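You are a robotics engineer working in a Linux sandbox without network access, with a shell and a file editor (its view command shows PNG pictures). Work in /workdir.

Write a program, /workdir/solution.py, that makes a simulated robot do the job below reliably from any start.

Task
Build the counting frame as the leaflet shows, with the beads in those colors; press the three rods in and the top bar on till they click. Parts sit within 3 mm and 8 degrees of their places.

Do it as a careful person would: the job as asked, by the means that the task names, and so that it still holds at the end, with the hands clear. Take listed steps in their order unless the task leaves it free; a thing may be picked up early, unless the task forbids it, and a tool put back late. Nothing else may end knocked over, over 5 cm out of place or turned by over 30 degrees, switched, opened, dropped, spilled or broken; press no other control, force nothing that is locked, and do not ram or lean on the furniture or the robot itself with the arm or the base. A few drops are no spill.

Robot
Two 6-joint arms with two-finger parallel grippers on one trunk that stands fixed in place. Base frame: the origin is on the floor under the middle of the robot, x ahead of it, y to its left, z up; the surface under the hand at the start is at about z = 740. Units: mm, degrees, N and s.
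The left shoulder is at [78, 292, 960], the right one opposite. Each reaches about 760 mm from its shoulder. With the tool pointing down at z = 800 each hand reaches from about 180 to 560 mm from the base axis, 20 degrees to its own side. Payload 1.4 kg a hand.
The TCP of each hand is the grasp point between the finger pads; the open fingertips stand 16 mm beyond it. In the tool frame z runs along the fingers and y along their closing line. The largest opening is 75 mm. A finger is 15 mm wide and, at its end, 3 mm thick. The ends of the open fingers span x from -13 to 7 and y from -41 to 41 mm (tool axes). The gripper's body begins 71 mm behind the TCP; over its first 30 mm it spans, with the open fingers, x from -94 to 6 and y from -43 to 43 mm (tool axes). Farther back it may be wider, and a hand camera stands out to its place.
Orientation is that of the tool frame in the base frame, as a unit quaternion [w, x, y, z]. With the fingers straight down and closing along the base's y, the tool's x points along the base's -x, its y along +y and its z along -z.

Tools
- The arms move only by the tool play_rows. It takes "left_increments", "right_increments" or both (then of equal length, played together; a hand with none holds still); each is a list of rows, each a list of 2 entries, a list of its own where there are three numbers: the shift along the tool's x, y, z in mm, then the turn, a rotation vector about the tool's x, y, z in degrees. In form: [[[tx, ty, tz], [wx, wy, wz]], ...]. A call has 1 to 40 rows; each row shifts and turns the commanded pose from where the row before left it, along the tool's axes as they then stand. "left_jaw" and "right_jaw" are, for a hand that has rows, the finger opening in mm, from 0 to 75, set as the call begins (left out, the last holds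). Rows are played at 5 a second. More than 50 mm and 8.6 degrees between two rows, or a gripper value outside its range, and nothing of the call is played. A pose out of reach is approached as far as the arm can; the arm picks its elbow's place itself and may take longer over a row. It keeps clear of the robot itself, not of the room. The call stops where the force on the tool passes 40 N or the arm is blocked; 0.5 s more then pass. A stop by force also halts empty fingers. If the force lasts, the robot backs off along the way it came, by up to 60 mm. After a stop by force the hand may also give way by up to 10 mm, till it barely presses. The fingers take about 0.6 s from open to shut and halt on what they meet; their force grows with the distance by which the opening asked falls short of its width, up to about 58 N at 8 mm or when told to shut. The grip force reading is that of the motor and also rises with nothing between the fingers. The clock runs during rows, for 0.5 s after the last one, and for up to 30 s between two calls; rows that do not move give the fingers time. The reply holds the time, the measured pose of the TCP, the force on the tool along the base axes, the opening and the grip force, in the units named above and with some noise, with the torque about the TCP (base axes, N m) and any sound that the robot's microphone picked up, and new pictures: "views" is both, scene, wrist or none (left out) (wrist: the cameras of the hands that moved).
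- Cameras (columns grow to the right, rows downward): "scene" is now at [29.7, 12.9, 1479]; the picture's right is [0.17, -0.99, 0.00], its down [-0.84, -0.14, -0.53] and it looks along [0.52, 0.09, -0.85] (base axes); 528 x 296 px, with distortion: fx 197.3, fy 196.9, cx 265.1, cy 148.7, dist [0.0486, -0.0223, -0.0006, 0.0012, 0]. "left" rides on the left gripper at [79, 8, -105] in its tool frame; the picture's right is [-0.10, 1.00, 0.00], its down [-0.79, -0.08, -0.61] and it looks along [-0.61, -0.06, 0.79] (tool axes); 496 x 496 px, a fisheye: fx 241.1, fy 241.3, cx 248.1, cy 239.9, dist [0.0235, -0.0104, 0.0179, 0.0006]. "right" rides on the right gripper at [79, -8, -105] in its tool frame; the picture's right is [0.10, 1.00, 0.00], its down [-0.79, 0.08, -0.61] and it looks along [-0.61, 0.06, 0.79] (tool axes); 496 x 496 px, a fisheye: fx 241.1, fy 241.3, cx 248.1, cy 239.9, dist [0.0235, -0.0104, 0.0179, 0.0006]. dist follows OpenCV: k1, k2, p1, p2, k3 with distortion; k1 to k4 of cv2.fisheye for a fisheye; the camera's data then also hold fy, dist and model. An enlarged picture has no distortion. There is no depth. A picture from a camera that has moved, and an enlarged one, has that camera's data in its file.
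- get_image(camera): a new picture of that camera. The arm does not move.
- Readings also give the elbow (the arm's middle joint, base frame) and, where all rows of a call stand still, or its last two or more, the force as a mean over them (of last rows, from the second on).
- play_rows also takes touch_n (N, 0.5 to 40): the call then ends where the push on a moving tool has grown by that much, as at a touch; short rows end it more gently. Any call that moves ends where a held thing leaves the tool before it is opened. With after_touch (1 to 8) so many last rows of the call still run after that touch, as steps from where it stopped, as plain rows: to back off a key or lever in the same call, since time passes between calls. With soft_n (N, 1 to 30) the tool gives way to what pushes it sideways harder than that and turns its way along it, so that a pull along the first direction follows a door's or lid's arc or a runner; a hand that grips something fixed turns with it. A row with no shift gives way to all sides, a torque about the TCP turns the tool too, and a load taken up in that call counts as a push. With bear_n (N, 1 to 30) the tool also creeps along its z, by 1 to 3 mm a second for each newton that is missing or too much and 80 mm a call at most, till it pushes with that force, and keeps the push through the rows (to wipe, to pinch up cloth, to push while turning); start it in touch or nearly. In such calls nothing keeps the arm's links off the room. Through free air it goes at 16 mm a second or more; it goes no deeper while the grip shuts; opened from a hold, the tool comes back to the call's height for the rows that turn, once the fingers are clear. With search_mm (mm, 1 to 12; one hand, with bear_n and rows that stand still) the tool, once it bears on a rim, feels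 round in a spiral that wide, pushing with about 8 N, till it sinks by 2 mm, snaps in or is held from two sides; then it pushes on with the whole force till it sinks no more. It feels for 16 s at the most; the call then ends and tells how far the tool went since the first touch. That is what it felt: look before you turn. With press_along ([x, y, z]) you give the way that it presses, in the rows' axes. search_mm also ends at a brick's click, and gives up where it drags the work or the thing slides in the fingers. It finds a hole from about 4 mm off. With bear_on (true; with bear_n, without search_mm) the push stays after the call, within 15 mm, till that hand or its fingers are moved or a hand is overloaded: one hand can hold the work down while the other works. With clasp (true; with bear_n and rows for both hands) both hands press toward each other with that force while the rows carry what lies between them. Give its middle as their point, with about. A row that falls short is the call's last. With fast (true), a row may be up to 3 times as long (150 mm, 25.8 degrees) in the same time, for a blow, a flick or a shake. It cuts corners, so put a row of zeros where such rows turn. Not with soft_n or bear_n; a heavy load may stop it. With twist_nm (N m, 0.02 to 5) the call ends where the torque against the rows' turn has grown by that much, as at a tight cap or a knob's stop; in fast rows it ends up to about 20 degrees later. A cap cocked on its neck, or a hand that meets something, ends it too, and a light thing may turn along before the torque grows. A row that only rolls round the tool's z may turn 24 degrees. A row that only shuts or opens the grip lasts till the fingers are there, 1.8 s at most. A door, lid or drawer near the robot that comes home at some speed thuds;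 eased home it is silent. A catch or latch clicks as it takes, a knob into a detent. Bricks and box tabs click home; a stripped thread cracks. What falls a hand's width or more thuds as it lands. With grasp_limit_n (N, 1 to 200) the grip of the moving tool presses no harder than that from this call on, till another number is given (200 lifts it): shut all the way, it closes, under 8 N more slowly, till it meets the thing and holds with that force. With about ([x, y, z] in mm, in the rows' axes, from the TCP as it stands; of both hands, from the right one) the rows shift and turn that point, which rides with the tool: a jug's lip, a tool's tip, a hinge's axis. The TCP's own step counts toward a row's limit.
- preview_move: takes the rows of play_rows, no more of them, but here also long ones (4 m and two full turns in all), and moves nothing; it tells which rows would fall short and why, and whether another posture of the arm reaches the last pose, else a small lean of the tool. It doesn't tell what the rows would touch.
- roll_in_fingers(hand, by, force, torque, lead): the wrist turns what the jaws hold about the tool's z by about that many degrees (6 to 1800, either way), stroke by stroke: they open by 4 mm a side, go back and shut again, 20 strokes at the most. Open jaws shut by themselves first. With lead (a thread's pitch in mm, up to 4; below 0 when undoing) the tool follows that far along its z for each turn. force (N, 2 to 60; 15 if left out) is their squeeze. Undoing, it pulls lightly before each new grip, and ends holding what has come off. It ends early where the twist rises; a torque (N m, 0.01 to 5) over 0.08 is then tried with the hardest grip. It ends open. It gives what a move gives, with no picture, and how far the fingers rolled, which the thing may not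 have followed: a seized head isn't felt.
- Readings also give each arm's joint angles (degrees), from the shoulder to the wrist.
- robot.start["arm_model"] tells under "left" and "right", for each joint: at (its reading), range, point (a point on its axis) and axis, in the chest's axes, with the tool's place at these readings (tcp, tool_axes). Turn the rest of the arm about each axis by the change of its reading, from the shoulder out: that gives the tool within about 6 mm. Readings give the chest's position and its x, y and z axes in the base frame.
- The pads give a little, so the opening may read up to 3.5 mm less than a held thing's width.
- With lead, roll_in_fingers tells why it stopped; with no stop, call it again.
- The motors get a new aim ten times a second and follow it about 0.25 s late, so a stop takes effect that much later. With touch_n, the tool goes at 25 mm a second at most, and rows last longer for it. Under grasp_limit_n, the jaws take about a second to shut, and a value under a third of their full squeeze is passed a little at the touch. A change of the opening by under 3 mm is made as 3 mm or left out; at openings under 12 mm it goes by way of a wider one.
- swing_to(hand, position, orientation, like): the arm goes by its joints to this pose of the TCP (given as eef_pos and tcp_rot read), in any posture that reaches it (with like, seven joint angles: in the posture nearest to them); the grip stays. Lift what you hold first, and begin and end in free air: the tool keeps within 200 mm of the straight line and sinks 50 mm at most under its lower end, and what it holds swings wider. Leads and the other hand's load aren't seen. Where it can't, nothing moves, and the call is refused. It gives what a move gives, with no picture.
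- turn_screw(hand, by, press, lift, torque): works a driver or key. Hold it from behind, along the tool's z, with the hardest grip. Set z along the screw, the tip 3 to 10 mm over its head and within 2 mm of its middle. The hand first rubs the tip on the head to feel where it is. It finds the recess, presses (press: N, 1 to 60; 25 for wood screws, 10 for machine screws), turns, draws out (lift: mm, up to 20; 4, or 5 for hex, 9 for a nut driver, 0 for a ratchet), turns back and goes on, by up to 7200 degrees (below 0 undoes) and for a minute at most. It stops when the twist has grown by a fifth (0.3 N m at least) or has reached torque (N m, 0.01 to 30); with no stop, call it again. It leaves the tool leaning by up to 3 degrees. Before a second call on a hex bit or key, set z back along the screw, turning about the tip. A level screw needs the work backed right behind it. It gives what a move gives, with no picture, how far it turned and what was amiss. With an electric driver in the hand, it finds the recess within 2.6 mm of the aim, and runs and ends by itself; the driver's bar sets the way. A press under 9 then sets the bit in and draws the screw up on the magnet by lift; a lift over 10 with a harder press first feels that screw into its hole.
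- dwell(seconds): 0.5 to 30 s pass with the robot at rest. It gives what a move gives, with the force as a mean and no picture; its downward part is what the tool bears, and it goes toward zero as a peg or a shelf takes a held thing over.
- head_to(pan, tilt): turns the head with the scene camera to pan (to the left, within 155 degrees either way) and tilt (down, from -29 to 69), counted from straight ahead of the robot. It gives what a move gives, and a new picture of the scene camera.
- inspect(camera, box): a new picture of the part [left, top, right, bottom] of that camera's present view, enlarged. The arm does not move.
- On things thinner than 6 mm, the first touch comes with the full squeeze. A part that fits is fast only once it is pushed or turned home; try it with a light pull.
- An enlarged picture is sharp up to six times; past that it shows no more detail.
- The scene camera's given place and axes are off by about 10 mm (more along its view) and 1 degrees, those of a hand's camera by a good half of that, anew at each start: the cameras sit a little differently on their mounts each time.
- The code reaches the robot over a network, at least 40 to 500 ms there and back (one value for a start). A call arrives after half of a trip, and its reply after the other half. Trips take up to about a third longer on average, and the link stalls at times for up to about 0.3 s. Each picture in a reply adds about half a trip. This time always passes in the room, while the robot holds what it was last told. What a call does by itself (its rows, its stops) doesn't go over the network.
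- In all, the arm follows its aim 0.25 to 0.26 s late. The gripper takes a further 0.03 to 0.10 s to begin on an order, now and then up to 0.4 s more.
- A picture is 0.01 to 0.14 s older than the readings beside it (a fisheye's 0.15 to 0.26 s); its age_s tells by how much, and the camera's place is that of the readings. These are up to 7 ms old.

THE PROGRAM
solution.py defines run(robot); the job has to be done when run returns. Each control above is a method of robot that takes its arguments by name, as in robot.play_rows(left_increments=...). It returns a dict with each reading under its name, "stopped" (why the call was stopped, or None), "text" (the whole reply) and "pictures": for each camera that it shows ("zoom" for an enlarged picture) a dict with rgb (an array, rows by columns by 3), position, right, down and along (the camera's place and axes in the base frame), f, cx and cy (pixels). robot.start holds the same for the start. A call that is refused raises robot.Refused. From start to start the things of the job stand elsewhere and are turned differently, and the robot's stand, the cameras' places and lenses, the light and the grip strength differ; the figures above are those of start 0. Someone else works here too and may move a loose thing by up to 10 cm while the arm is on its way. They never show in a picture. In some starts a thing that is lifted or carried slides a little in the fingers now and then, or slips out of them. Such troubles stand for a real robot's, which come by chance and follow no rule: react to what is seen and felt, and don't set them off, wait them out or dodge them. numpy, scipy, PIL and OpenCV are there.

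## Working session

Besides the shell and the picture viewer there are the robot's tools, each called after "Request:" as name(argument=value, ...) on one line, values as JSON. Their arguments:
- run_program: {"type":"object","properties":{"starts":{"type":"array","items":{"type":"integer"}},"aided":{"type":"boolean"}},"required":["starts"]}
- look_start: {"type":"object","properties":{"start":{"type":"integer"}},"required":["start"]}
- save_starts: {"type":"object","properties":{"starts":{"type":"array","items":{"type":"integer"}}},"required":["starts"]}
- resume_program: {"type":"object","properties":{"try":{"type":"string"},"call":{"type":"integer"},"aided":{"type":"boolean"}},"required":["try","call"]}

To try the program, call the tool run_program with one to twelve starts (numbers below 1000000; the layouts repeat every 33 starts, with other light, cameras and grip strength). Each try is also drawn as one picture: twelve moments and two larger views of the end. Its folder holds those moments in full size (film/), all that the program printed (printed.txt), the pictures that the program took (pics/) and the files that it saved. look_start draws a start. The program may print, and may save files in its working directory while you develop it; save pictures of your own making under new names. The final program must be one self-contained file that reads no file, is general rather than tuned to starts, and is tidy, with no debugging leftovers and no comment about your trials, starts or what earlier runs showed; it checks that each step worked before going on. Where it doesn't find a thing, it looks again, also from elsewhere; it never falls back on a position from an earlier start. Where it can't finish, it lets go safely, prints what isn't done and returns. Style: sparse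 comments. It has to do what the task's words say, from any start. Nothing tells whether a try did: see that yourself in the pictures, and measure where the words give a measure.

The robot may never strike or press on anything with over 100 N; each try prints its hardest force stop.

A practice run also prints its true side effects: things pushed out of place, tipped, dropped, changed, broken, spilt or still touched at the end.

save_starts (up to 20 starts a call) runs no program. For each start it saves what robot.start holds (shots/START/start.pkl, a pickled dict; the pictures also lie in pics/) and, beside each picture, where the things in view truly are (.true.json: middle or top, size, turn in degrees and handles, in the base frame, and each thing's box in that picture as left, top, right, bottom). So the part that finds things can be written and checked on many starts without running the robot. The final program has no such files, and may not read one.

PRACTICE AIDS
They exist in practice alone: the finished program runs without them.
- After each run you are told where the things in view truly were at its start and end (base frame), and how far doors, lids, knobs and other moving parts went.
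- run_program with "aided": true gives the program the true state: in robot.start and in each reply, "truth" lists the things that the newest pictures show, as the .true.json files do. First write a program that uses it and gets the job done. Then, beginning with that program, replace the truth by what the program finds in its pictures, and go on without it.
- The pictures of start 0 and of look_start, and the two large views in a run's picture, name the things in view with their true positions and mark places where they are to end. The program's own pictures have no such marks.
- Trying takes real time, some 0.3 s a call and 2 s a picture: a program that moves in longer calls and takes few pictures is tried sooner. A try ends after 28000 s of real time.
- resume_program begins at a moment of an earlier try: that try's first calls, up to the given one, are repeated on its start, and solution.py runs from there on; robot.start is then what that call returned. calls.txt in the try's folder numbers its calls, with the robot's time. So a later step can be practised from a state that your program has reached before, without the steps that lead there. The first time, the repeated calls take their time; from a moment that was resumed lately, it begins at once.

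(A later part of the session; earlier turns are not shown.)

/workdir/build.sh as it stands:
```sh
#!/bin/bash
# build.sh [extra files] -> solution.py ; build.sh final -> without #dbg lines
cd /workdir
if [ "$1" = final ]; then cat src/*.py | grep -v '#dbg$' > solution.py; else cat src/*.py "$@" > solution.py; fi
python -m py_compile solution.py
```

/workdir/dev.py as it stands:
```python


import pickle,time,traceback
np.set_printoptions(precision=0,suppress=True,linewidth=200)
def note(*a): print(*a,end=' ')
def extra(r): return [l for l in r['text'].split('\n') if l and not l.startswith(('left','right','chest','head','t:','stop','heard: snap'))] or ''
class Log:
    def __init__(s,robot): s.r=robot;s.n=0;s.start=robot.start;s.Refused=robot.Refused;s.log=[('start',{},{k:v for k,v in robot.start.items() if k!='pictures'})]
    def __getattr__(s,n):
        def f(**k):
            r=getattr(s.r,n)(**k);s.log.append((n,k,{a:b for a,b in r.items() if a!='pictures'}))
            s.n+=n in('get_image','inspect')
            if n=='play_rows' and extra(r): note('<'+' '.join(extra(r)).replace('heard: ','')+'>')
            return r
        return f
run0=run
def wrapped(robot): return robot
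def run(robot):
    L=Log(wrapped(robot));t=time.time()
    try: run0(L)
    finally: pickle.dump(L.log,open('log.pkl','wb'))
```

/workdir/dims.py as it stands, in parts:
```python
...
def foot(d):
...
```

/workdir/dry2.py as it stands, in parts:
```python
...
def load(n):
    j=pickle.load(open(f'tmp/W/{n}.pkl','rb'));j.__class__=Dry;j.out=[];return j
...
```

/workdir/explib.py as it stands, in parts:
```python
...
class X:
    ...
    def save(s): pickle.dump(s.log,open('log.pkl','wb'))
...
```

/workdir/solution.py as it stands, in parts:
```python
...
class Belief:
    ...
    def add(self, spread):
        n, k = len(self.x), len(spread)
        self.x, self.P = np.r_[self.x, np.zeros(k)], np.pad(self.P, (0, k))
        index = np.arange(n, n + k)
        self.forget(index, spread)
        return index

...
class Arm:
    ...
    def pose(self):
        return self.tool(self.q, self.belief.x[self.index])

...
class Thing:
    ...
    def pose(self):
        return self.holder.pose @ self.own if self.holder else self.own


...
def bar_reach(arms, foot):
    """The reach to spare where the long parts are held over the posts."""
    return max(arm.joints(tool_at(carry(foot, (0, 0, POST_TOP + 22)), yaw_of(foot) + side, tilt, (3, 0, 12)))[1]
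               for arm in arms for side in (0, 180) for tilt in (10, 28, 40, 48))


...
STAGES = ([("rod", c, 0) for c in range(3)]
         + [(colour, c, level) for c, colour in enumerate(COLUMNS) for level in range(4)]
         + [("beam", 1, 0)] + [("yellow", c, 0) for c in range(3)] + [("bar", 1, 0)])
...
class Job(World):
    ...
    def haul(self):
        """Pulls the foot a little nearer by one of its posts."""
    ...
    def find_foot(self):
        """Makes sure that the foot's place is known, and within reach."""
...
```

```bash
cd /workdir; for i in $(seq 55); do [ -f /tmp/bash_jobs.1000/c74a43e508ac/rc ] && break; sleep 10; done; cat tmp/f0.txt tmp/f1.txt
```

```text
29 (6, 52) 270s haul[-30. -11.] haul[-10. -17.] relay-red
29 (0, 75) 239s haul[-23. -39.] haul[-10. -17.] relay-red
29 (-10, 95) 271s haul[-25. -21.] haul[-23. -39.] relay-red
3 (20, 60) 107s haul[-30. -11.] rake-blue
tmp/F/0_18_1.pkl 131s haul[-42.  15.]
tmp/F/10_13_2.pkl 301s haul[-15.  13.]
tmp/F/12_19_4.pkl 6s FAIL no bar part is within reach
tmp/F/13_19_1.pkl 11s FAIL no bar part is within reach
tmp/F/13_19_2.pkl 13s FAIL no bar part is within reach
tmp/F/24_19_1.pkl 14s haul[-45.   0.]
tmp/F/31_19_2.pkl 15s haul[-10. -17.]
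tmp/F/32_6_2.pkl 361s FAIL no red part is within reach
```

```bash
cd /workdir; kill -- -$(cat /tmp/bash_jobs.1000/c74a43e508ac/pid) 2>/dev/null; cat tmp/f0.txt tmp/f1.txt | tail -n 12; cat > forced.py <<'E'

do0=Job.do
def do(self,stage):
    k=STAGES.index(stage);done=self.__dict__.setdefault('forced',set())
    if k in (13,18,19) and k not in done:
        done.add(k);self.find_foot();rng=np.random.default_rng(k+int(self.foot.pose[0,3]))
        note(f'\nFORCED{k}',self.haul(lambda T: rng.uniform(0,4) if bar_reach(self.arms,T)>10 else np.inf))
    do0(self,stage)
Job.do=do
note0=note
def note(*a):
    if a and isinstance(a[0],str) and (a[0]=='haul' or 'FORCED' in a[0]) or sys._getframe(1).f_code.co_name=='haul': note0(*a)
import sys
E
./build.sh dev.py forced.py; cp -r src src_043
```

```text
29 (6, 52) 270s haul[-30. -11.] haul[-10. -17.] relay-red
29 (0, 75) 239s haul[-23. -39.] haul[-10. -17.] relay-red
29 (-10, 95) 271s haul[-25. -21.] haul[-23. -39.] relay-red
3 (20, 60) 107s haul[-30. -11.] rake-blue
tmp/F/0_18_1.pkl 131s haul[-42.  15.]
tmp/F/10_13_2.pkl 301s haul[-15.  13.]
tmp/F/12_19_4.pkl 6s FAIL no bar part is within reach
tmp/F/13_19_1.pkl 11s FAIL no bar part is within reach
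tmp/F/13_19_2.pkl 13s FAIL no bar part is within reach
tmp/F/24_19_1.pkl 14s haul[-45.   0.]
tmp/F/31_19_2.pkl 15s haul[-10. -17.]
tmp/F/32_6_2.pkl 361s FAIL no red part is within reach
```

Request:
run_program(starts=[194,165,175,189,196,169,186,172,168,191])

```text
start 194: the program ran to its end; ended at 1275 s after 593 calls; force stops 0; side effects: none; picture: runs/043_start194/film.png
truly, at the start (base frame, mm): counting frame foot middle [585.0, 124.0, 816.0], turned -89.0 degrees; red bead middle [276.0, 60.0, 748.0], turned -68.0 degrees; red bead middle [478.0, 111.0, 748.0], turned 154.0 degrees; red bead middle [660.0, -308.0, 748.0], turned -74.0 degrees; red bead middle [402.0, -177.0, 748.0], turned -108.0 degrees; blue bead middle [489.0, 190.0, 748.0], turned -16.0 degrees; blue bead middle [392.0, -289.0, 748.0], turned 20.0 degrees; blue bead middle [537.0, -33.0, 748.0], turned -77.0 degrees; blue bead middle [360.0, 192.0, 748.0], turned 126.0 degrees; green bead middle [531.0, -107.0, 748.0], turned 104.0 degrees; green bead middle [451.0, -83.0, 748.0], turned -165.0 degrees; green bead middle [321.0, -225.0, 748.0], turned 149.0 degrees; green bead middle [609.0, -55.0, 748.0], turned -116.0 degrees; yellow bead middle [290.0, -13.0, 748.0], turned -112.0 degrees; yellow bead middle [351.0, 298.0, 748.0], turned 178.0 degrees; yellow bead middle [282.0, 203.0, 748.0], turned -71.0 degrees
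truly, at the end (base frame, mm): counting frame foot middle [542.0, 165.0, 816.0], turned -86.0 degrees; red bead middle [540.0, 207.0, 788.0], turned -68.0 degrees; red bead middle [540.0, 208.0, 772.0], turned 103.0 degrees; red bead middle [540.0, 207.0, 820.0], turned -24.0 degrees; red bead middle [539.0, 207.0, 804.0], turned -136.0 degrees; blue bead middle [542.0, 166.0, 804.0], turned -13.0 degrees; blue bead middle [542.0, 166.0, 820.0], turned 77.0 degrees; blue bead middle [543.0, 165.0, 772.0], turned -49.0 degrees; blue bead middle [543.0, 165.0, 788.0], turned 79.0 degrees; green bead middle [545.0, 123.0, 804.0], turned 142.0 degrees; green bead middle [545.0, 124.0, 788.0], turned -177.0 degrees; green bead middle [545.0, 124.0, 772.0], turned -152.0 degrees; green bead middle [545.0, 123.0, 820.0], turned -99.0 degrees; yellow bead middle [540.0, 207.0, 860.0], turned -125.0 degrees; yellow bead middle [543.0, 166.0, 860.0], turned 118.0 degrees; yellow bead middle [545.0, 123.0, 860.0], turned 178.0 degrees
haul -50 [-30.  11.] [566. 137.] -79 [-1. -0.  2.] [562. 136.] -85 Held up, as the fingers missed the red part.
haul 22 [-10.  17.] [557. 154.] -88 [ 13. -13.   0.] [542. 166.] -86 
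FORCED13 True haul 37 [-10.  17.] [536. 183.] -89 Held up, as the fingers missed the foot part.
haul 36 [-10. -17.] [537. 149.] -90 Held up, as the fingers missed the foot part.
The counting frame is built.

start 165: the program ran to its end; ended at 1072 s after 552 calls; force stops 0; side effects: none; picture: runs/043_start165/film.png
truly, at the start (base frame, mm): counting frame foot middle [554.0, -1.0, 816.0], turned -83.0 degrees; red bead middle [458.0, 247.0, 748.0], turned 142.0 degrees; red bead middle [476.0, 163.0, 748.0], turned 104.0 degrees; red bead middle [467.0, -234.0, 748.0], turned -144.0 degrees; red bead middle [539.0, 263.0, 748.0], turned -167.0 degrees; blue bead middle [348.0, 266.0, 748.0], turned 99.0 degrees; blue bead middle [368.0, -242.0, 748.0], turned 130.0 degrees; blue bead middle [395.0, 330.0, 748.0], turned 119.0 degrees; blue bead middle [355.0, 166.0, 748.0], turned 140.0 degrees; green bead middle [324.0, 17.0, 748.0], turned 152.0 degrees; green bead middle [415.0, -164.0, 748.0], turned 47.0 degrees; green bead middle [525.0, -238.0, 748.0], turned -179.0 degrees; green bead middle [340.0, -177.0, 748.0], turned 151.0 degrees; yellow bead middle [675.0, -56.0, 748.0], turned -36.0 degrees; yellow bead middle [338.0, 88.0, 748.0], turned -169.0 degrees; yellow bead middle [671.0, 173.0, 748.0], turned 24.0 degrees
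truly, at the end (base frame, mm): counting frame foot middle [543.0, 18.0, 816.0], turned -82.0 degrees; red bead middle [537.0, 59.0, 788.0], turned 76.0 degrees; red bead middle [537.0, 60.0, 804.0], turned 56.0 degrees; red bead middle [537.0, 60.0, 820.0], turned -140.0 degrees; red bead middle [537.0, 60.0, 772.0], turned 124.0 degrees; blue bead middle [543.0, 18.0, 788.0], turned 44.0 degrees; blue bead middle [543.0, 18.0, 804.0], turned -166.0 degrees; blue bead middle [542.0, 18.0, 820.0], turned 24.0 degrees; blue bead middle [543.0, 18.0, 772.0], turned 103.0 degrees; green bead middle [549.0, -23.0, 788.0], turned 100.0 degrees; green bead middle [549.0, -24.0, 820.0], turned 40.0 degrees; green bead middle [549.0, -24.0, 772.0], turned 175.0 degrees; green bead middle [549.0, -23.0, 804.0], turned 155.0 degrees; yellow bead middle [549.0, -23.0, 860.0], turned 7.0 degrees; yellow bead middle [537.0, 60.0, 860.0], turned 175.0 degrees; yellow bead middle [543.0, 18.0, 860.0], turned -14.0 degrees
haul 21 [-16.  28.] [543.  27.] -87 [-4.  4. -1.] [541.  18.] -81 
FORCED13 True haul 40 [-30.  11.] [524.  32.] -72 Held up, as the fingers missed the foot part.
haul 39 [-15.  13.] [532.  32.] -77 Held up, as the fingers missed the foot part.
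The counting frame is built.

start 175: the program ran to its end; ended at 1065 s after 533 calls; force stops 0; side effects: none; picture: runs/043_start175/film.png
truly, at the start (base frame, mm): counting frame foot middle [499.0, -123.0, 816.0], turned -91.0 degrees; red bead middle [334.0, 126.0, 748.0], turned 88.0 degrees; red bead middle [607.0, 210.0, 748.0], turned 147.0 degrees; red bead middle [356.0, -313.0, 748.0], turned 153.0 degrees; red bead middle [400.0, 25.0, 748.0], turned 87.0 degrees; blue bead middle [389.0, 138.0, 748.0], turned 160.0 degrees; blue bead middle [341.0, -393.0, 748.0], turned -121.0 degrees; blue bead middle [487.0, 37.0, 748.0], turned 104.0 degrees; blue bead middle [452.0, 132.0, 748.0], turned 56.0 degrees; green bead middle [631.0, -207.0, 748.0], turned 77.0 degrees; green bead middle [274.0, -352.0, 748.0], turned 82.0 degrees; green bead middle [439.0, -338.0, 748.0], turned 42.0 degrees; green bead middle [522.0, 126.0, 748.0], turned 67.0 degrees; yellow bead middle [296.0, -294.0, 748.0], turned 112.0 degrees; yellow bead middle [597.0, -130.0, 748.0], turned 88.0 degrees; yellow bead middle [336.0, 211.0, 748.0], turned -76.0 degrees
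truly, at the end (base frame, mm): counting frame foot middle [487.0, -113.0, 816.0], turned -87.0 degrees; red bead middle [486.0, -70.0, 788.0], turned 112.0 degrees; red bead middle [485.0, -71.0, 820.0], turned 92.0 degrees; red bead middle [485.0, -71.0, 804.0], turned -80.0 degrees; red bead middle [485.0, -70.0, 772.0], turned 134.0 degrees; blue bead middle [488.0, -113.0, 788.0], turned -173.0 degrees; blue bead middle [487.0, -112.0, 772.0], turned -3.0 degrees; blue bead middle [487.0, -112.0, 804.0], turned 161.0 degrees; blue bead middle [488.0, -113.0, 820.0], turned 76.0 degrees; green bead middle [489.0, -154.0, 788.0], turned 155.0 degrees; green bead middle [489.0, -154.0, 804.0], turned 41.0 degrees; green bead middle [489.0, -155.0, 772.0], turned 140.0 degrees; green bead middle [489.0, -154.0, 820.0], turned 114.0 degrees; yellow bead middle [489.0, -155.0, 860.0], turned 119.0 degrees; yellow bead middle [487.0, -113.0, 860.0], turned 88.0 degrees; yellow bead middle [485.0, -71.0, 860.0], turned -86.0 degrees
haul 70 [-15.  13.] [ 491. -110.] -86 [4. 2. 1.] [ 488. -112.] -87 
FORCED13 True haul 67 [-16. -28.] [ 481. -139.] -81 Held up, as the fingers missed the foot part.
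haul 69 [-16. -28.] [ 480. -139.] -81 Held up, as the fingers missed the foot part.
The counting frame is built.

start 189: the program ran to its end; ended at 1197 s after 538 calls; force stops 0; side effects: none; picture: runs/043_start189/film.png
truly, at the start (base frame, mm): counting frame foot middle [463.0, 2.0, 816.0], turned -84.0 degrees; red bead middle [580.0, 168.0, 748.0], turned 106.0 degrees; red bead middle [507.0, 289.0, 748.0], turned -120.0 degrees; red bead middle [404.0, -196.0, 748.0], turned 174.0 degrees; red bead middle [462.0, 161.0, 748.0], turned 32.0 degrees; blue bead middle [241.0, 299.0, 748.0], turned 121.0 degrees; blue bead middle [315.0, -172.0, 748.0], turned 146.0 degrees; blue bead middle [303.0, 319.0, 748.0], turned 94.0 degrees; blue bead middle [383.0, 230.0, 748.0], turned -152.0 degrees; green bead middle [251.0, 110.0, 748.0], turned 94.0 degrees; green bead middle [289.0, -103.0, 748.0], turned 38.0 degrees; green bead middle [593.0, -111.0, 748.0], turned -98.0 degrees; green bead middle [367.0, -100.0, 748.0], turned 144.0 degrees; yellow bead middle [610.0, -254.0, 748.0], turned -5.0 degrees; yellow bead middle [249.0, 180.0, 748.0], turned -154.0 degrees; yellow bead middle [402.0, 155.0, 748.0], turned 170.0 degrees
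truly, at the end (base frame, mm): counting frame foot middle [453.0, 16.0, 816.0], turned -83.0 degrees; red bead middle [448.0, 58.0, 804.0], turned 24.0 degrees; red bead middle [448.0, 58.0, 772.0], turned 152.0 degrees; red bead middle [448.0, 58.0, 820.0], turned -125.0 degrees; red bead middle [448.0, 57.0, 788.0], turned -42.0 degrees; blue bead middle [453.0, 16.0, 820.0], turned 44.0 degrees; blue bead middle [452.0, 16.0, 788.0], turned 128.0 degrees; blue bead middle [452.0, 16.0, 804.0], turned -22.0 degrees; blue bead middle [453.0, 16.0, 772.0], turned 141.0 degrees; green bead middle [458.0, -26.0, 772.0], turned 109.0 degrees; green bead middle [458.0, -26.0, 804.0], turned 71.0 degrees; green bead middle [458.0, -26.0, 820.0], turned -14.0 degrees; green bead middle [458.0, -26.0, 788.0], turned -124.0 degrees; yellow bead middle [453.0, 16.0, 860.0], turned 27.0 degrees; yellow bead middle [447.0, 57.0, 860.0], turned -172.0 degrees; yellow bead middle [458.0, -26.0, 860.0], turned 162.0 degrees
Held up, as the fingers missed the blue part.
haul 97 [-10.  17.] [457.  19.] -87 [-0. -1. -0.] [452.  15.] -83 
FORCED13 True haul 113 [-15.  13.] [444.  29.] -78 Held up, as the fingers missed the foot part.
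haul 113 [-20.   0.] [443.  17.] -77 Held up, as the fingers missed the foot part.
The counting frame is built.

start 196: the program ran to its end; ended at 1093 s after 509 calls; force stops 0; side effects: none; picture: runs/043_start196/film.png
truly, at the start (base frame, mm): counting frame foot middle [494.0, -144.0, 816.0], turned -88.0 degrees; red bead middle [392.0, 61.0, 748.0], turned -42.0 degrees; red bead middle [483.0, 38.0, 748.0], turned -37.0 degrees; red bead middle [391.0, -433.0, 748.0], turned -155.0 degrees; red bead middle [311.0, -114.0, 748.0], turned -59.0 degrees; blue bead middle [614.0, -21.0, 748.0], turned 120.0 degrees; blue bead middle [308.0, -358.0, 748.0], turned -177.0 degrees; blue bead middle [505.0, 128.0, 748.0], turned -76.0 degrees; blue bead middle [422.0, 124.0, 748.0], turned -17.0 degrees; green bead middle [436.0, -373.0, 748.0], turned -162.0 degrees; green bead middle [298.0, -191.0, 748.0], turned -54.0 degrees; green bead middle [448.0, -294.0, 748.0], turned 106.0 degrees; green bead middle [330.0, 58.0, 748.0], turned 75.0 degrees; yellow bead middle [606.0, -138.0, 748.0], turned 84.0 degrees; yellow bead middle [256.0, 74.0, 748.0], turned 50.0 degrees; yellow bead middle [307.0, 208.0, 748.0], turned -149.0 degrees
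truly, at the end (base frame, mm): counting frame foot middle [491.0, -153.0, 816.0], turned -87.0 degrees; red bead middle [488.0, -111.0, 788.0], turned 7.0 degrees; red bead middle [488.0, -112.0, 820.0], turned 12.0 degrees; red bead middle [488.0, -112.0, 772.0], turned -36.0 degrees; red bead middle [488.0, -111.0, 804.0], turned 0.0 degrees; blue bead middle [490.0, -153.0, 820.0], turned 128.0 degrees; blue bead middle [490.0, -153.0, 772.0], turned -59.0 degrees; blue bead middle [491.0, -153.0, 804.0], turned -29.0 degrees; blue bead middle [490.0, -154.0, 788.0], turned 22.0 degrees; green bead middle [493.0, -195.0, 788.0], turned -60.0 degrees; green bead middle [493.0, -195.0, 804.0], turned 6.0 degrees; green bead middle [492.0, -195.0, 820.0], turned -92.0 degrees; green bead middle [493.0, -195.0, 772.0], turned 113.0 degrees; yellow bead middle [493.0, -196.0, 860.0], turned 91.0 degrees; yellow bead middle [488.0, -112.0, 860.0], turned 38.0 degrees; yellow bead middle [490.0, -153.0, 860.0], turned -162.0 degrees
Held up, as the blue part is not where it was.
haul 64 [-10. -17.] [ 489. -162.] -84 [-2. -5.  0.] [ 490. -154.] -87 
FORCED13 True haul 64 [-19.   7.] [ 480. -147.] -81 Held up, as the fingers missed the foot part.
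haul 64 [-15. -13.] [ 483. -166.] -81 Held up, as the fingers missed the foot part.
The counting frame is built.

start 169: the program ran to its end; ended at 1074 s after 526 calls; force stops 0; side effects: none; picture: runs/043_start169/film.png
truly, at the start (base frame, mm): counting frame foot middle [551.0, -205.0, 816.0], turned -94.0 degrees; red bead middle [631.0, 33.0, 748.0], turned 135.0 degrees; red bead middle [330.0, -69.0, 748.0], turned 103.0 degrees; red bead middle [361.0, -416.0, 748.0], turned 10.0 degrees; red bead middle [686.0, -250.0, 748.0], turned 94.0 degrees; blue bead middle [631.0, -57.0, 748.0], turned 164.0 degrees; blue bead middle [429.0, -387.0, 748.0], turned 143.0 degrees; blue bead middle [690.0, -140.0, 748.0], turned 129.0 degrees; blue bead middle [436.0, -8.0, 748.0], turned 177.0 degrees; green bead middle [342.0, -241.0, 748.0], turned -145.0 degrees; green bead middle [492.0, -390.0, 748.0], turned -67.0 degrees; green bead middle [487.0, -483.0, 748.0], turned -40.0 degrees; green bead middle [342.0, -311.0, 748.0], turned 92.0 degrees; yellow bead middle [693.0, -317.0, 748.0], turned 153.0 degrees; yellow bead middle [461.0, 65.0, 748.0], turned 1.0 degrees; yellow bead middle [335.0, -132.0, 748.0], turned -77.0 degrees
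truly, at the end (base frame, mm): counting frame foot middle [541.0, -191.0, 816.0], turned -91.0 degrees; red bead middle [542.0, -149.0, 804.0], turned 111.0 degrees; red bead middle [541.0, -149.0, 788.0], turned 119.0 degrees; red bead middle [542.0, -148.0, 772.0], turned 105.0 degrees; red bead middle [542.0, -149.0, 820.0], turned 69.0 degrees; blue bead middle [542.0, -191.0, 820.0], turned 179.0 degrees; blue bead middle [542.0, -191.0, 772.0], turned -146.0 degrees; blue bead middle [541.0, -191.0, 804.0], turned -171.0 degrees; blue bead middle [541.0, -191.0, 788.0], turned -171.0 degrees; green bead middle [541.0, -233.0, 804.0], turned -50.0 degrees; green bead middle [541.0, -233.0, 788.0], turned -112.0 degrees; green bead middle [541.0, -233.0, 772.0], turned 64.0 degrees; green bead middle [541.0, -232.0, 820.0], turned 115.0 degrees; yellow bead middle [540.0, -232.0, 860.0], turned 96.0 degrees; yellow bead middle [542.0, -148.0, 860.0], turned 6.0 degrees; yellow bead middle [541.0, -190.0, 860.0], turned -63.0 degrees
haul 21 [-10.  17.] [ 546. -188.] -90 [2. 1. 2.] [ 542. -190.] -91 
FORCED13 True haul 23 [-10.  17.] [ 538. -173.] -87 Held up, as the fingers missed the foot part.
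haul 22 [-15. -13.] [ 534. -203.] -95 Held up, as the fingers missed the foot part.
The counting frame is built.

start 186: the program ran to its end; ended at 1232 s after 574 calls; force stops 0; side effects: none; picture: runs/043_start186/film.png
truly, at the start (base frame, mm): counting frame foot middle [561.0, -62.0, 816.0], turned -94.0 degrees; red bead middle [561.0, 157.0, 748.0], turned -58.0 degrees; red bead middle [453.0, 106.0, 748.0], turned 40.0 degrees; red bead middle [350.0, -143.0, 748.0], turned 3.0 degrees; red bead middle [374.0, -204.0, 748.0], turned 75.0 degrees; blue bead middle [402.0, 200.0, 748.0], turned -68.0 degrees; blue bead middle [681.0, -150.0, 748.0], turned -48.0 degrees; blue bead middle [346.0, -11.0, 748.0], turned 155.0 degrees; green bead middle [686.0, -24.0, 748.0], turned 87.0 degrees; green bead middle [688.0, -261.0, 748.0], turned 150.0 degrees; green bead middle [562.0, -242.0, 748.0], turned 106.0 degrees; green bead middle [353.0, 77.0, 748.0], turned -83.0 degrees; yellow bead middle [484.0, -278.0, 748.0], turned -114.0 degrees; yellow bead middle [363.0, 256.0, 748.0], turned -86.0 degrees; yellow bead middle [490.0, 165.0, 748.0], turned 6.0 degrees; middle beam middle [472.0, -131.0, 746.0], turned -87.0 degrees
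truly, at the end (base frame, mm): counting frame foot middle [552.0, -78.0, 816.0], turned -95.0 degrees; red bead middle [556.0, -36.0, 820.0], turned -19.0 degrees; red bead middle [555.0, -35.0, 788.0], turned 4.0 degrees; red bead middle [556.0, -36.0, 772.0], turned 72.0 degrees; red bead middle [556.0, -36.0, 804.0], turned 135.0 degrees; blue bead middle [551.0, -77.0, 788.0], turned -146.0 degrees; blue bead middle [552.0, -78.0, 820.0], turned -79.0 degrees; blue bead middle [551.0, -78.0, 804.0], turned 62.0 degrees; blue bead middle [552.0, -78.0, 772.0], turned 103.0 degrees; green bead middle [548.0, -120.0, 804.0], turned 90.0 degrees; green bead middle [548.0, -120.0, 820.0], turned -130.0 degrees; green bead middle [548.0, -120.0, 788.0], turned -168.0 degrees; green bead middle [548.0, -120.0, 772.0], turned -49.0 degrees; yellow bead middle [556.0, -36.0, 860.0], turned -74.0 degrees; yellow bead middle [548.0, -119.0, 860.0], turned -87.0 degrees; yellow bead middle [552.0, -78.0, 860.0], turned 15.0 degrees
haul 19 [-10. -17.] [554. -80.] -97 [0. 0. 1.] [551. -78.] -95 
FORCED13 True haul 32 [-25.  21.] [539. -57.] -87 Held up, as the fingers missed the foot part.
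haul 32 [-20.   0.] [540. -78.] -88 Held up, as the fingers missed the foot part.
Held up, as the right arm stopped: stopped in row 5 (right hand): the held thing left the tool; the commanded pose is now the measured one.
The counting frame is built.

start 172: the program ran to its end; ended at 1054 s after 503 calls; force stops 0; side effects: none; picture: runs/043_start172/film.png
truly, at the start (base frame, mm): counting frame foot middle [473.0, -202.0, 816.0], turned -96.0 degrees; red bead middle [321.0, -57.0, 748.0], turned 46.0 degrees; red bead middle [256.0, 62.0, 748.0], turned 17.0 degrees; red bead middle [577.0, -322.0, 748.0], turned -152.0 degrees; red bead middle [389.0, 89.0, 748.0], turned -125.0 degrees; blue bead middle [293.0, 3.0, 748.0], turned 167.0 degrees; blue bead middle [299.0, -390.0, 748.0], turned 14.0 degrees; blue bead middle [442.0, -53.0, 748.0], turned 57.0 degrees; blue bead middle [420.0, -406.0, 748.0], turned -82.0 degrees; green bead middle [582.0, -195.0, 748.0], turned 139.0 degrees; green bead middle [404.0, -474.0, 748.0], turned 4.0 degrees; green bead middle [342.0, -496.0, 748.0], turned -54.0 degrees; green bead middle [324.0, 84.0, 748.0], turned 9.0 degrees; yellow bead middle [243.0, -129.0, 748.0], turned -41.0 degrees; yellow bead middle [546.0, -10.0, 748.0], turned 47.0 degrees; yellow bead middle [589.0, -126.0, 748.0], turned 115.0 degrees
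truly, at the end (base frame, mm): counting frame foot middle [462.0, -196.0, 816.0], turned -91.0 degrees; red bead middle [462.0, -154.0, 772.0], turned 89.0 degrees; red bead middle [462.0, -154.0, 788.0], turned 29.0 degrees; red bead middle [462.0, -154.0, 820.0], turned -118.0 degrees; red bead middle [462.0, -155.0, 804.0], turned -75.0 degrees; blue bead middle [461.0, -197.0, 772.0], turned -165.0 degrees; blue bead middle [462.0, -196.0, 804.0], turned 148.0 degrees; blue bead middle [462.0, -196.0, 820.0], turned 103.0 degrees; blue bead middle [462.0, -197.0, 788.0], turned 23.0 degrees; green bead middle [461.0, -239.0, 820.0], turned 173.0 degrees; green bead middle [461.0, -239.0, 788.0], turned 117.0 degrees; green bead middle [461.0, -238.0, 772.0], turned 73.0 degrees; green bead middle [461.0, -239.0, 804.0], turned 42.0 degrees; yellow bead middle [461.0, -196.0, 860.0], turned -56.0 degrees; yellow bead middle [462.0, -154.0, 860.0], turned 73.0 degrees; yellow bead middle [461.0, -238.0, 860.0], turned 10.0 degrees
haul 101 [-19.   7.] [ 462. -196.] -89 [2. 1. 1.] [ 461. -197.] -91 
FORCED13 True haul 83 [-15.  13.] [ 453. -184.] -85 Held up, as the fingers missed the foot part.
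haul 84 [-10.  17.] [ 456. -179.] -87 Held up, as the fingers missed the foot part.
The counting frame is built.

start 168: the program ran to its end; ended at 1352 s after 652 calls; force stops 0; side effects: none; picture: runs/043_start168/film.png
truly, at the start (base frame, mm): counting frame foot middle [527.0, 141.0, 816.0], turned -99.0 degrees; red bead middle [446.0, 285.0, 748.0], turned -19.0 degrees; red bead middle [402.0, 176.0, 748.0], turned -55.0 degrees; red bead middle [250.0, 100.0, 748.0], turned -85.0 degrees; red bead middle [323.0, 137.0, 748.0], turned -80.0 degrees; blue bead middle [566.0, 294.0, 748.0], turned 162.0 degrees; blue bead middle [353.0, -176.0, 748.0], turned 115.0 degrees; blue bead middle [249.0, 242.0, 748.0], turned -30.0 degrees; blue bead middle [255.0, -79.0, 748.0], turned -55.0 degrees; green bead middle [571.0, -126.0, 748.0], turned 30.0 degrees; green bead middle [454.0, -105.0, 748.0], turned 11.0 degrees; green bead middle [277.0, -150.0, 748.0], turned 150.0 degrees; green bead middle [531.0, -9.0, 748.0], turned 86.0 degrees; yellow bead middle [292.0, -250.0, 748.0], turned 107.0 degrees; yellow bead middle [472.0, -35.0, 748.0], turned -178.0 degrees; yellow bead middle [310.0, 216.0, 748.0], turned -168.0 degrees
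truly, at the end (base frame, mm): counting frame foot middle [524.0, 123.0, 816.0], turned -92.0 degrees; red bead middle [525.0, 165.0, 788.0], turned -112.0 degrees; red bead middle [525.0, 165.0, 772.0], turned -122.0 degrees; red bead middle [526.0, 165.0, 820.0], turned -49.0 degrees; red bead middle [525.0, 165.0, 804.0], turned -106.0 degrees; blue bead middle [524.0, 123.0, 788.0], turned 85.0 degrees; blue bead middle [524.0, 123.0, 804.0], turned 90.0 degrees; blue bead middle [524.0, 123.0, 820.0], turned 72.0 degrees; blue bead middle [524.0, 123.0, 772.0], turned -57.0 degrees; green bead middle [571.0, -126.0, 748.0], turned 30.0 degrees; green bead middle [523.0, 81.0, 788.0], turned -1.0 degrees; green bead middle [523.0, 81.0, 772.0], turned 146.0 degrees; green bead middle [523.0, 81.0, 804.0], turned 121.0 degrees; yellow bead middle [292.0, -250.0, 748.0], turned 107.0 degrees; yellow bead middle [472.0, -35.0, 748.0], turned -178.0 degrees; yellow bead middle [310.0, 216.0, 748.0], turned -168.0 degrees
haul -2 [-15. -13.] [516. 128.] -95 [ 2. -3.  2.] [564. 129.] -99 haul -65 [-45.   0.] [540. 127.] -84 [ 5. -6. -1.] [533. 134.] -88 haul 39 [-15. -13.] [526. 120.] -93 [ 1. -3.  1.] [524. 123.] -92 
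FORCED13 True Held up, as the green part is not where it was.
Held up, as the green part is not where it was.
Held up, as the green part is not where it was.
Held up, as the green part is not where it was.
Held up, as the green part is not where it was.
Held up, as the green part is not where it was.
Held up, as the green part is not where it was.
Held up, as the green part is not where it was.
Held up, as the green part is not where it was.
Held up, as the green part is not where it was.
Not finished, as the green part is not where it was. Still to be fitted: green, beam, yellow, yellow, yellow, bar

start 191: the program ran to its end; ended at 1052 s after 516 calls; force stops 0; side effects: none; picture: runs/043_start191/film.png
truly, at the start (base frame, mm): counting frame foot middle [562.0, -22.0, 816.0], turned 165.0 degrees; red bead middle [550.0, 113.0, 748.0], turned -178.0 degrees; red bead middle [581.0, 177.0, 748.0], turned -47.0 degrees; red bead middle [506.0, -263.0, 748.0], turned 13.0 degrees; red bead middle [303.0, -29.0, 748.0], turned 96.0 degrees; blue bead middle [678.0, 290.0, 748.0], turned -77.0 degrees; blue bead middle [436.0, -260.0, 748.0], turned 174.0 degrees; blue bead middle [609.0, 118.0, 748.0], turned 7.0 degrees; blue bead middle [312.0, 268.0, 748.0], turned -142.0 degrees; green bead middle [399.0, -204.0, 748.0], turned -86.0 degrees; green bead middle [291.0, -161.0, 748.0], turned 98.0 degrees; green bead middle [641.0, -239.0, 748.0], turned -124.0 degrees; green bead middle [508.0, -138.0, 748.0], turned -121.0 degrees; yellow bead middle [338.0, -244.0, 748.0], turned -133.0 degrees; yellow bead middle [465.0, 216.0, 748.0], turned 86.0 degrees; yellow bead middle [428.0, 138.0, 748.0], turned 176.0 degrees
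truly, at the end (base frame, mm): counting frame foot middle [548.0, -13.0, 816.0], turned 165.0 degrees; red bead middle [589.0, -24.0, 788.0], turned -135.0 degrees; red bead middle [589.0, -24.0, 820.0], turned -44.0 degrees; red bead middle [589.0, -25.0, 772.0], turned 64.0 degrees; red bead middle [589.0, -24.0, 804.0], turned 114.0 degrees; blue bead middle [548.0, -14.0, 788.0], turned -101.0 degrees; blue bead middle [548.0, -13.0, 820.0], turned -180.0 degrees; blue bead middle [548.0, -14.0, 772.0], turned 6.0 degrees; blue bead middle [549.0, -14.0, 804.0], turned 140.0 degrees; green bead middle [508.0, -3.0, 788.0], turned -49.0 degrees; green bead middle [508.0, -3.0, 772.0], turned 119.0 degrees; green bead middle [508.0, -3.0, 820.0], turned -135.0 degrees; green bead middle [508.0, -3.0, 804.0], turned -160.0 degrees; yellow bead middle [508.0, -3.0, 860.0], turned -93.0 degrees; yellow bead middle [549.0, -13.0, 860.0], turned 76.0 degrees; yellow bead middle [589.0, -24.0, 860.0], turned 137.0 degrees
haul 59 [-15.  13.] [545. -14.] 163 [0. 2. 1.] [548. -13.] 166 
FORCED13 True haul 76 [-19.  -7.] [530. -14.] 169 Held up, as the fingers missed the foot part.
haul 76 [-20.   0.] [528. -11.] 167 Held up, as the fingers missed the foot part.
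The counting frame is built.
```

```bash
cd /workdir; cp tmp/final_041.py solution.py; export OMP_NUM_THREADS=1 OPENBLAS_NUM_THREADS=1; (timeout 570 python3 rep.py runs/043_start168 > tmp/rep168.txt 2>&1 &) ; cat > tmp/mont3.py <<'E'
import glob,os,sys
from PIL import Image, ImageDraw
d=sys.argv[1]
ps=sorted(glob.glob(d+'/pics/*.png'),key=lambda p:int(os.path.basename(p).split('_')[0]))[4:]
ps=[(i,p) for i,p in enumerate(ps) if 'left' in p or 'right' in p]
sel=ps[int(sys.argv[2]):][:12]
W=Image.new('RGB',(4*420,3*420))
for i,(k,p) in enumerate(sel):
    im=Image.open(p).convert('RGB').rotate(180).resize((420,420))
    ImageDraw.Draw(im).text((5,5),f'{k} '+os.path.basename(p),fill=(255,0,0))
    W.paste(im,((i%4)*420,(i//4)*420))
W.save('tmp/m.png')
E
python3 tmp/mont3.py runs/043_start168 -16
```

```text
(no output)
```

View /workdir/tmp/m.png

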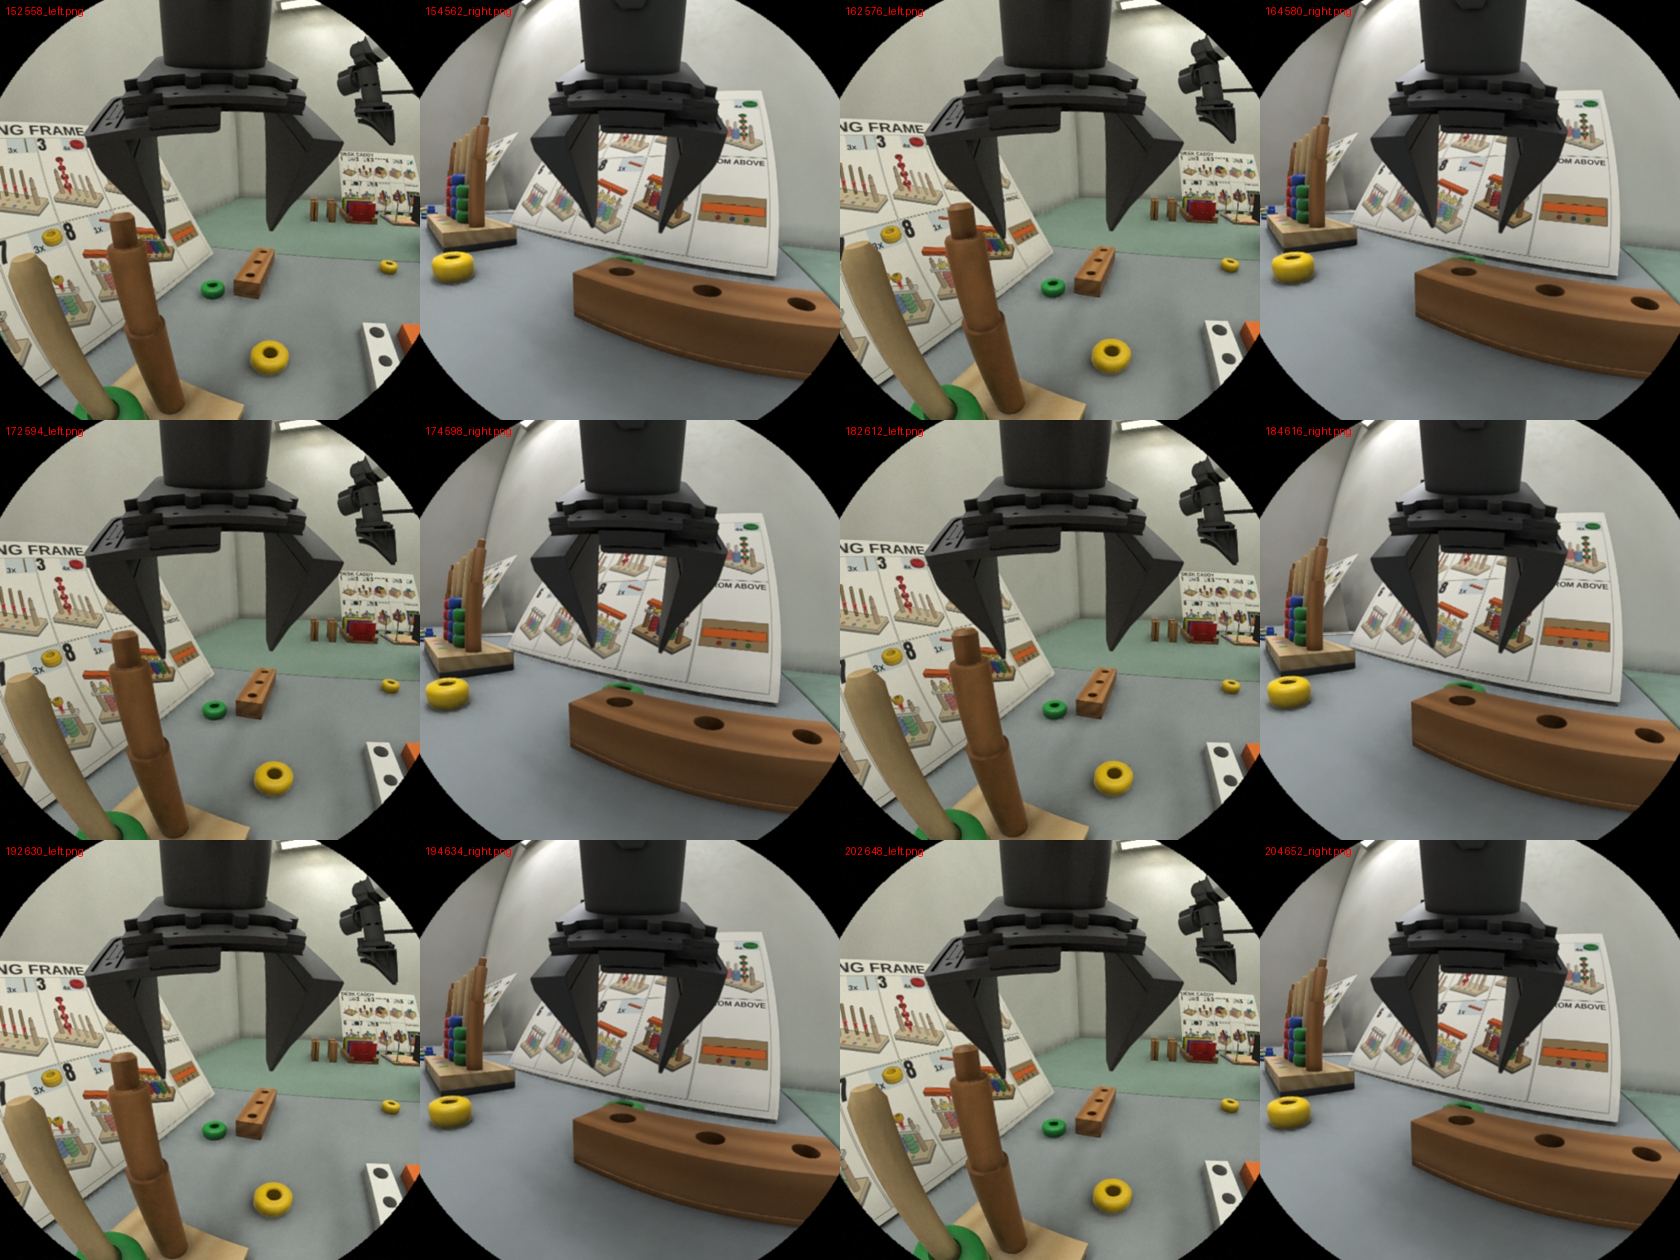

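```bash
cd /workdir; cat > tmp/gaps.py <<'E'
import pickle,sys
for n in (194,189,165):
    L=pickle.load(open(f'runs/043_start{n}/log.pkl','rb'));p=0;out=[]
    for i,(k,a,r) in enumerate(L):
        p+=k in('get_image','inspect')
        for h in('left','right'):
            if a.get(h+'_jaw')==0: out.append(f"{i}/p{p}:{r[h+'_gripper_width']:.0f}")
    print(n,*out)
E
python3 tmp/gaps.py
```

```text
194 35/p17:20 53/p25:11 91/p33:11 127/p39:11 163/p45:33 188/p52:0 205/p60:32 228/p68:32 249/p75:32 264/p78:32 282/p83:32 299/p88:32 319/p95:32 339/p100:32 362/p107:33 381/p112:33 403/p119:20 424/p127:33 445/p132:33 463/p137:27 481/p141:32 501/p146:32 522/p151:24 539/p159:32 560/p164:24 577/p172:28
189 32/p16:11 67/p22:11 99/p28:11 132/p34:33 149/p39:32 166/p44:32 190/p51:32 210/p56:32 230/p61:32 248/p66:0 265/p74:32 285/p79:32 303/p84:33 325/p91:32 344/p96:20 362/p104:33 379/p109:33 400/p116:27 423/p120:32 443/p125:33 464/p130:24 481/p138:32 500/p143:24 522/p152:28
165 33/p16:11 70/p22:11 102/p28:10 139/p34:32 157/p39:33 177/p44:33 195/p49:32 213/p54:33 235/p59:33 255/p64:33 272/p69:32 290/p74:33 310/p79:32 329/p84:20 349/p92:33 376/p101:32 398/p106:27 412/p108:27 431/p112:32 458/p121:32 476/p126:24 493/p134:32 517/p141:24 534/p149:28
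```

```bash
cd /workdir; cat > tmp/mont4.py <<'E'
import glob,os,sys
from PIL import Image, ImageDraw
sel=[]
for a in sys.argv[1:]:
    d,ks=a.split(':')
    ps=sorted(glob.glob('runs/'+d+'/pics/*.png'),key=lambda p:int(os.path.basename(p).split('_')[0]))[4:]
    sel+=[(k,ps[k]) for k in map(int,ks.split(','))]
W=Image.new('RGB',(4*420,(len(sel)+3)//4*420))
for i,(k,p) in enumerate(sel):
    im=Image.open(p).convert('RGB')
    if im.size[0]==im.size[1]: im=im.rotate(180)
    elif 'scene' in p: im=im.crop((140,30,390,230)).resize((420,336),Image.LANCZOS)
    im.thumbnail((420,420))
    ImageDraw.Draw(im).text((5,5),f'{k} '+p[5:],fill=(255,0,0))
    W.paste(im,((i%4)*420,(i//4)*420))
W.save('tmp/m.png')
E
python3 tmp/mont4.py 043_start194:17,51,52,59 043_start189:0,65,66,73
```

```text
(no output)
```

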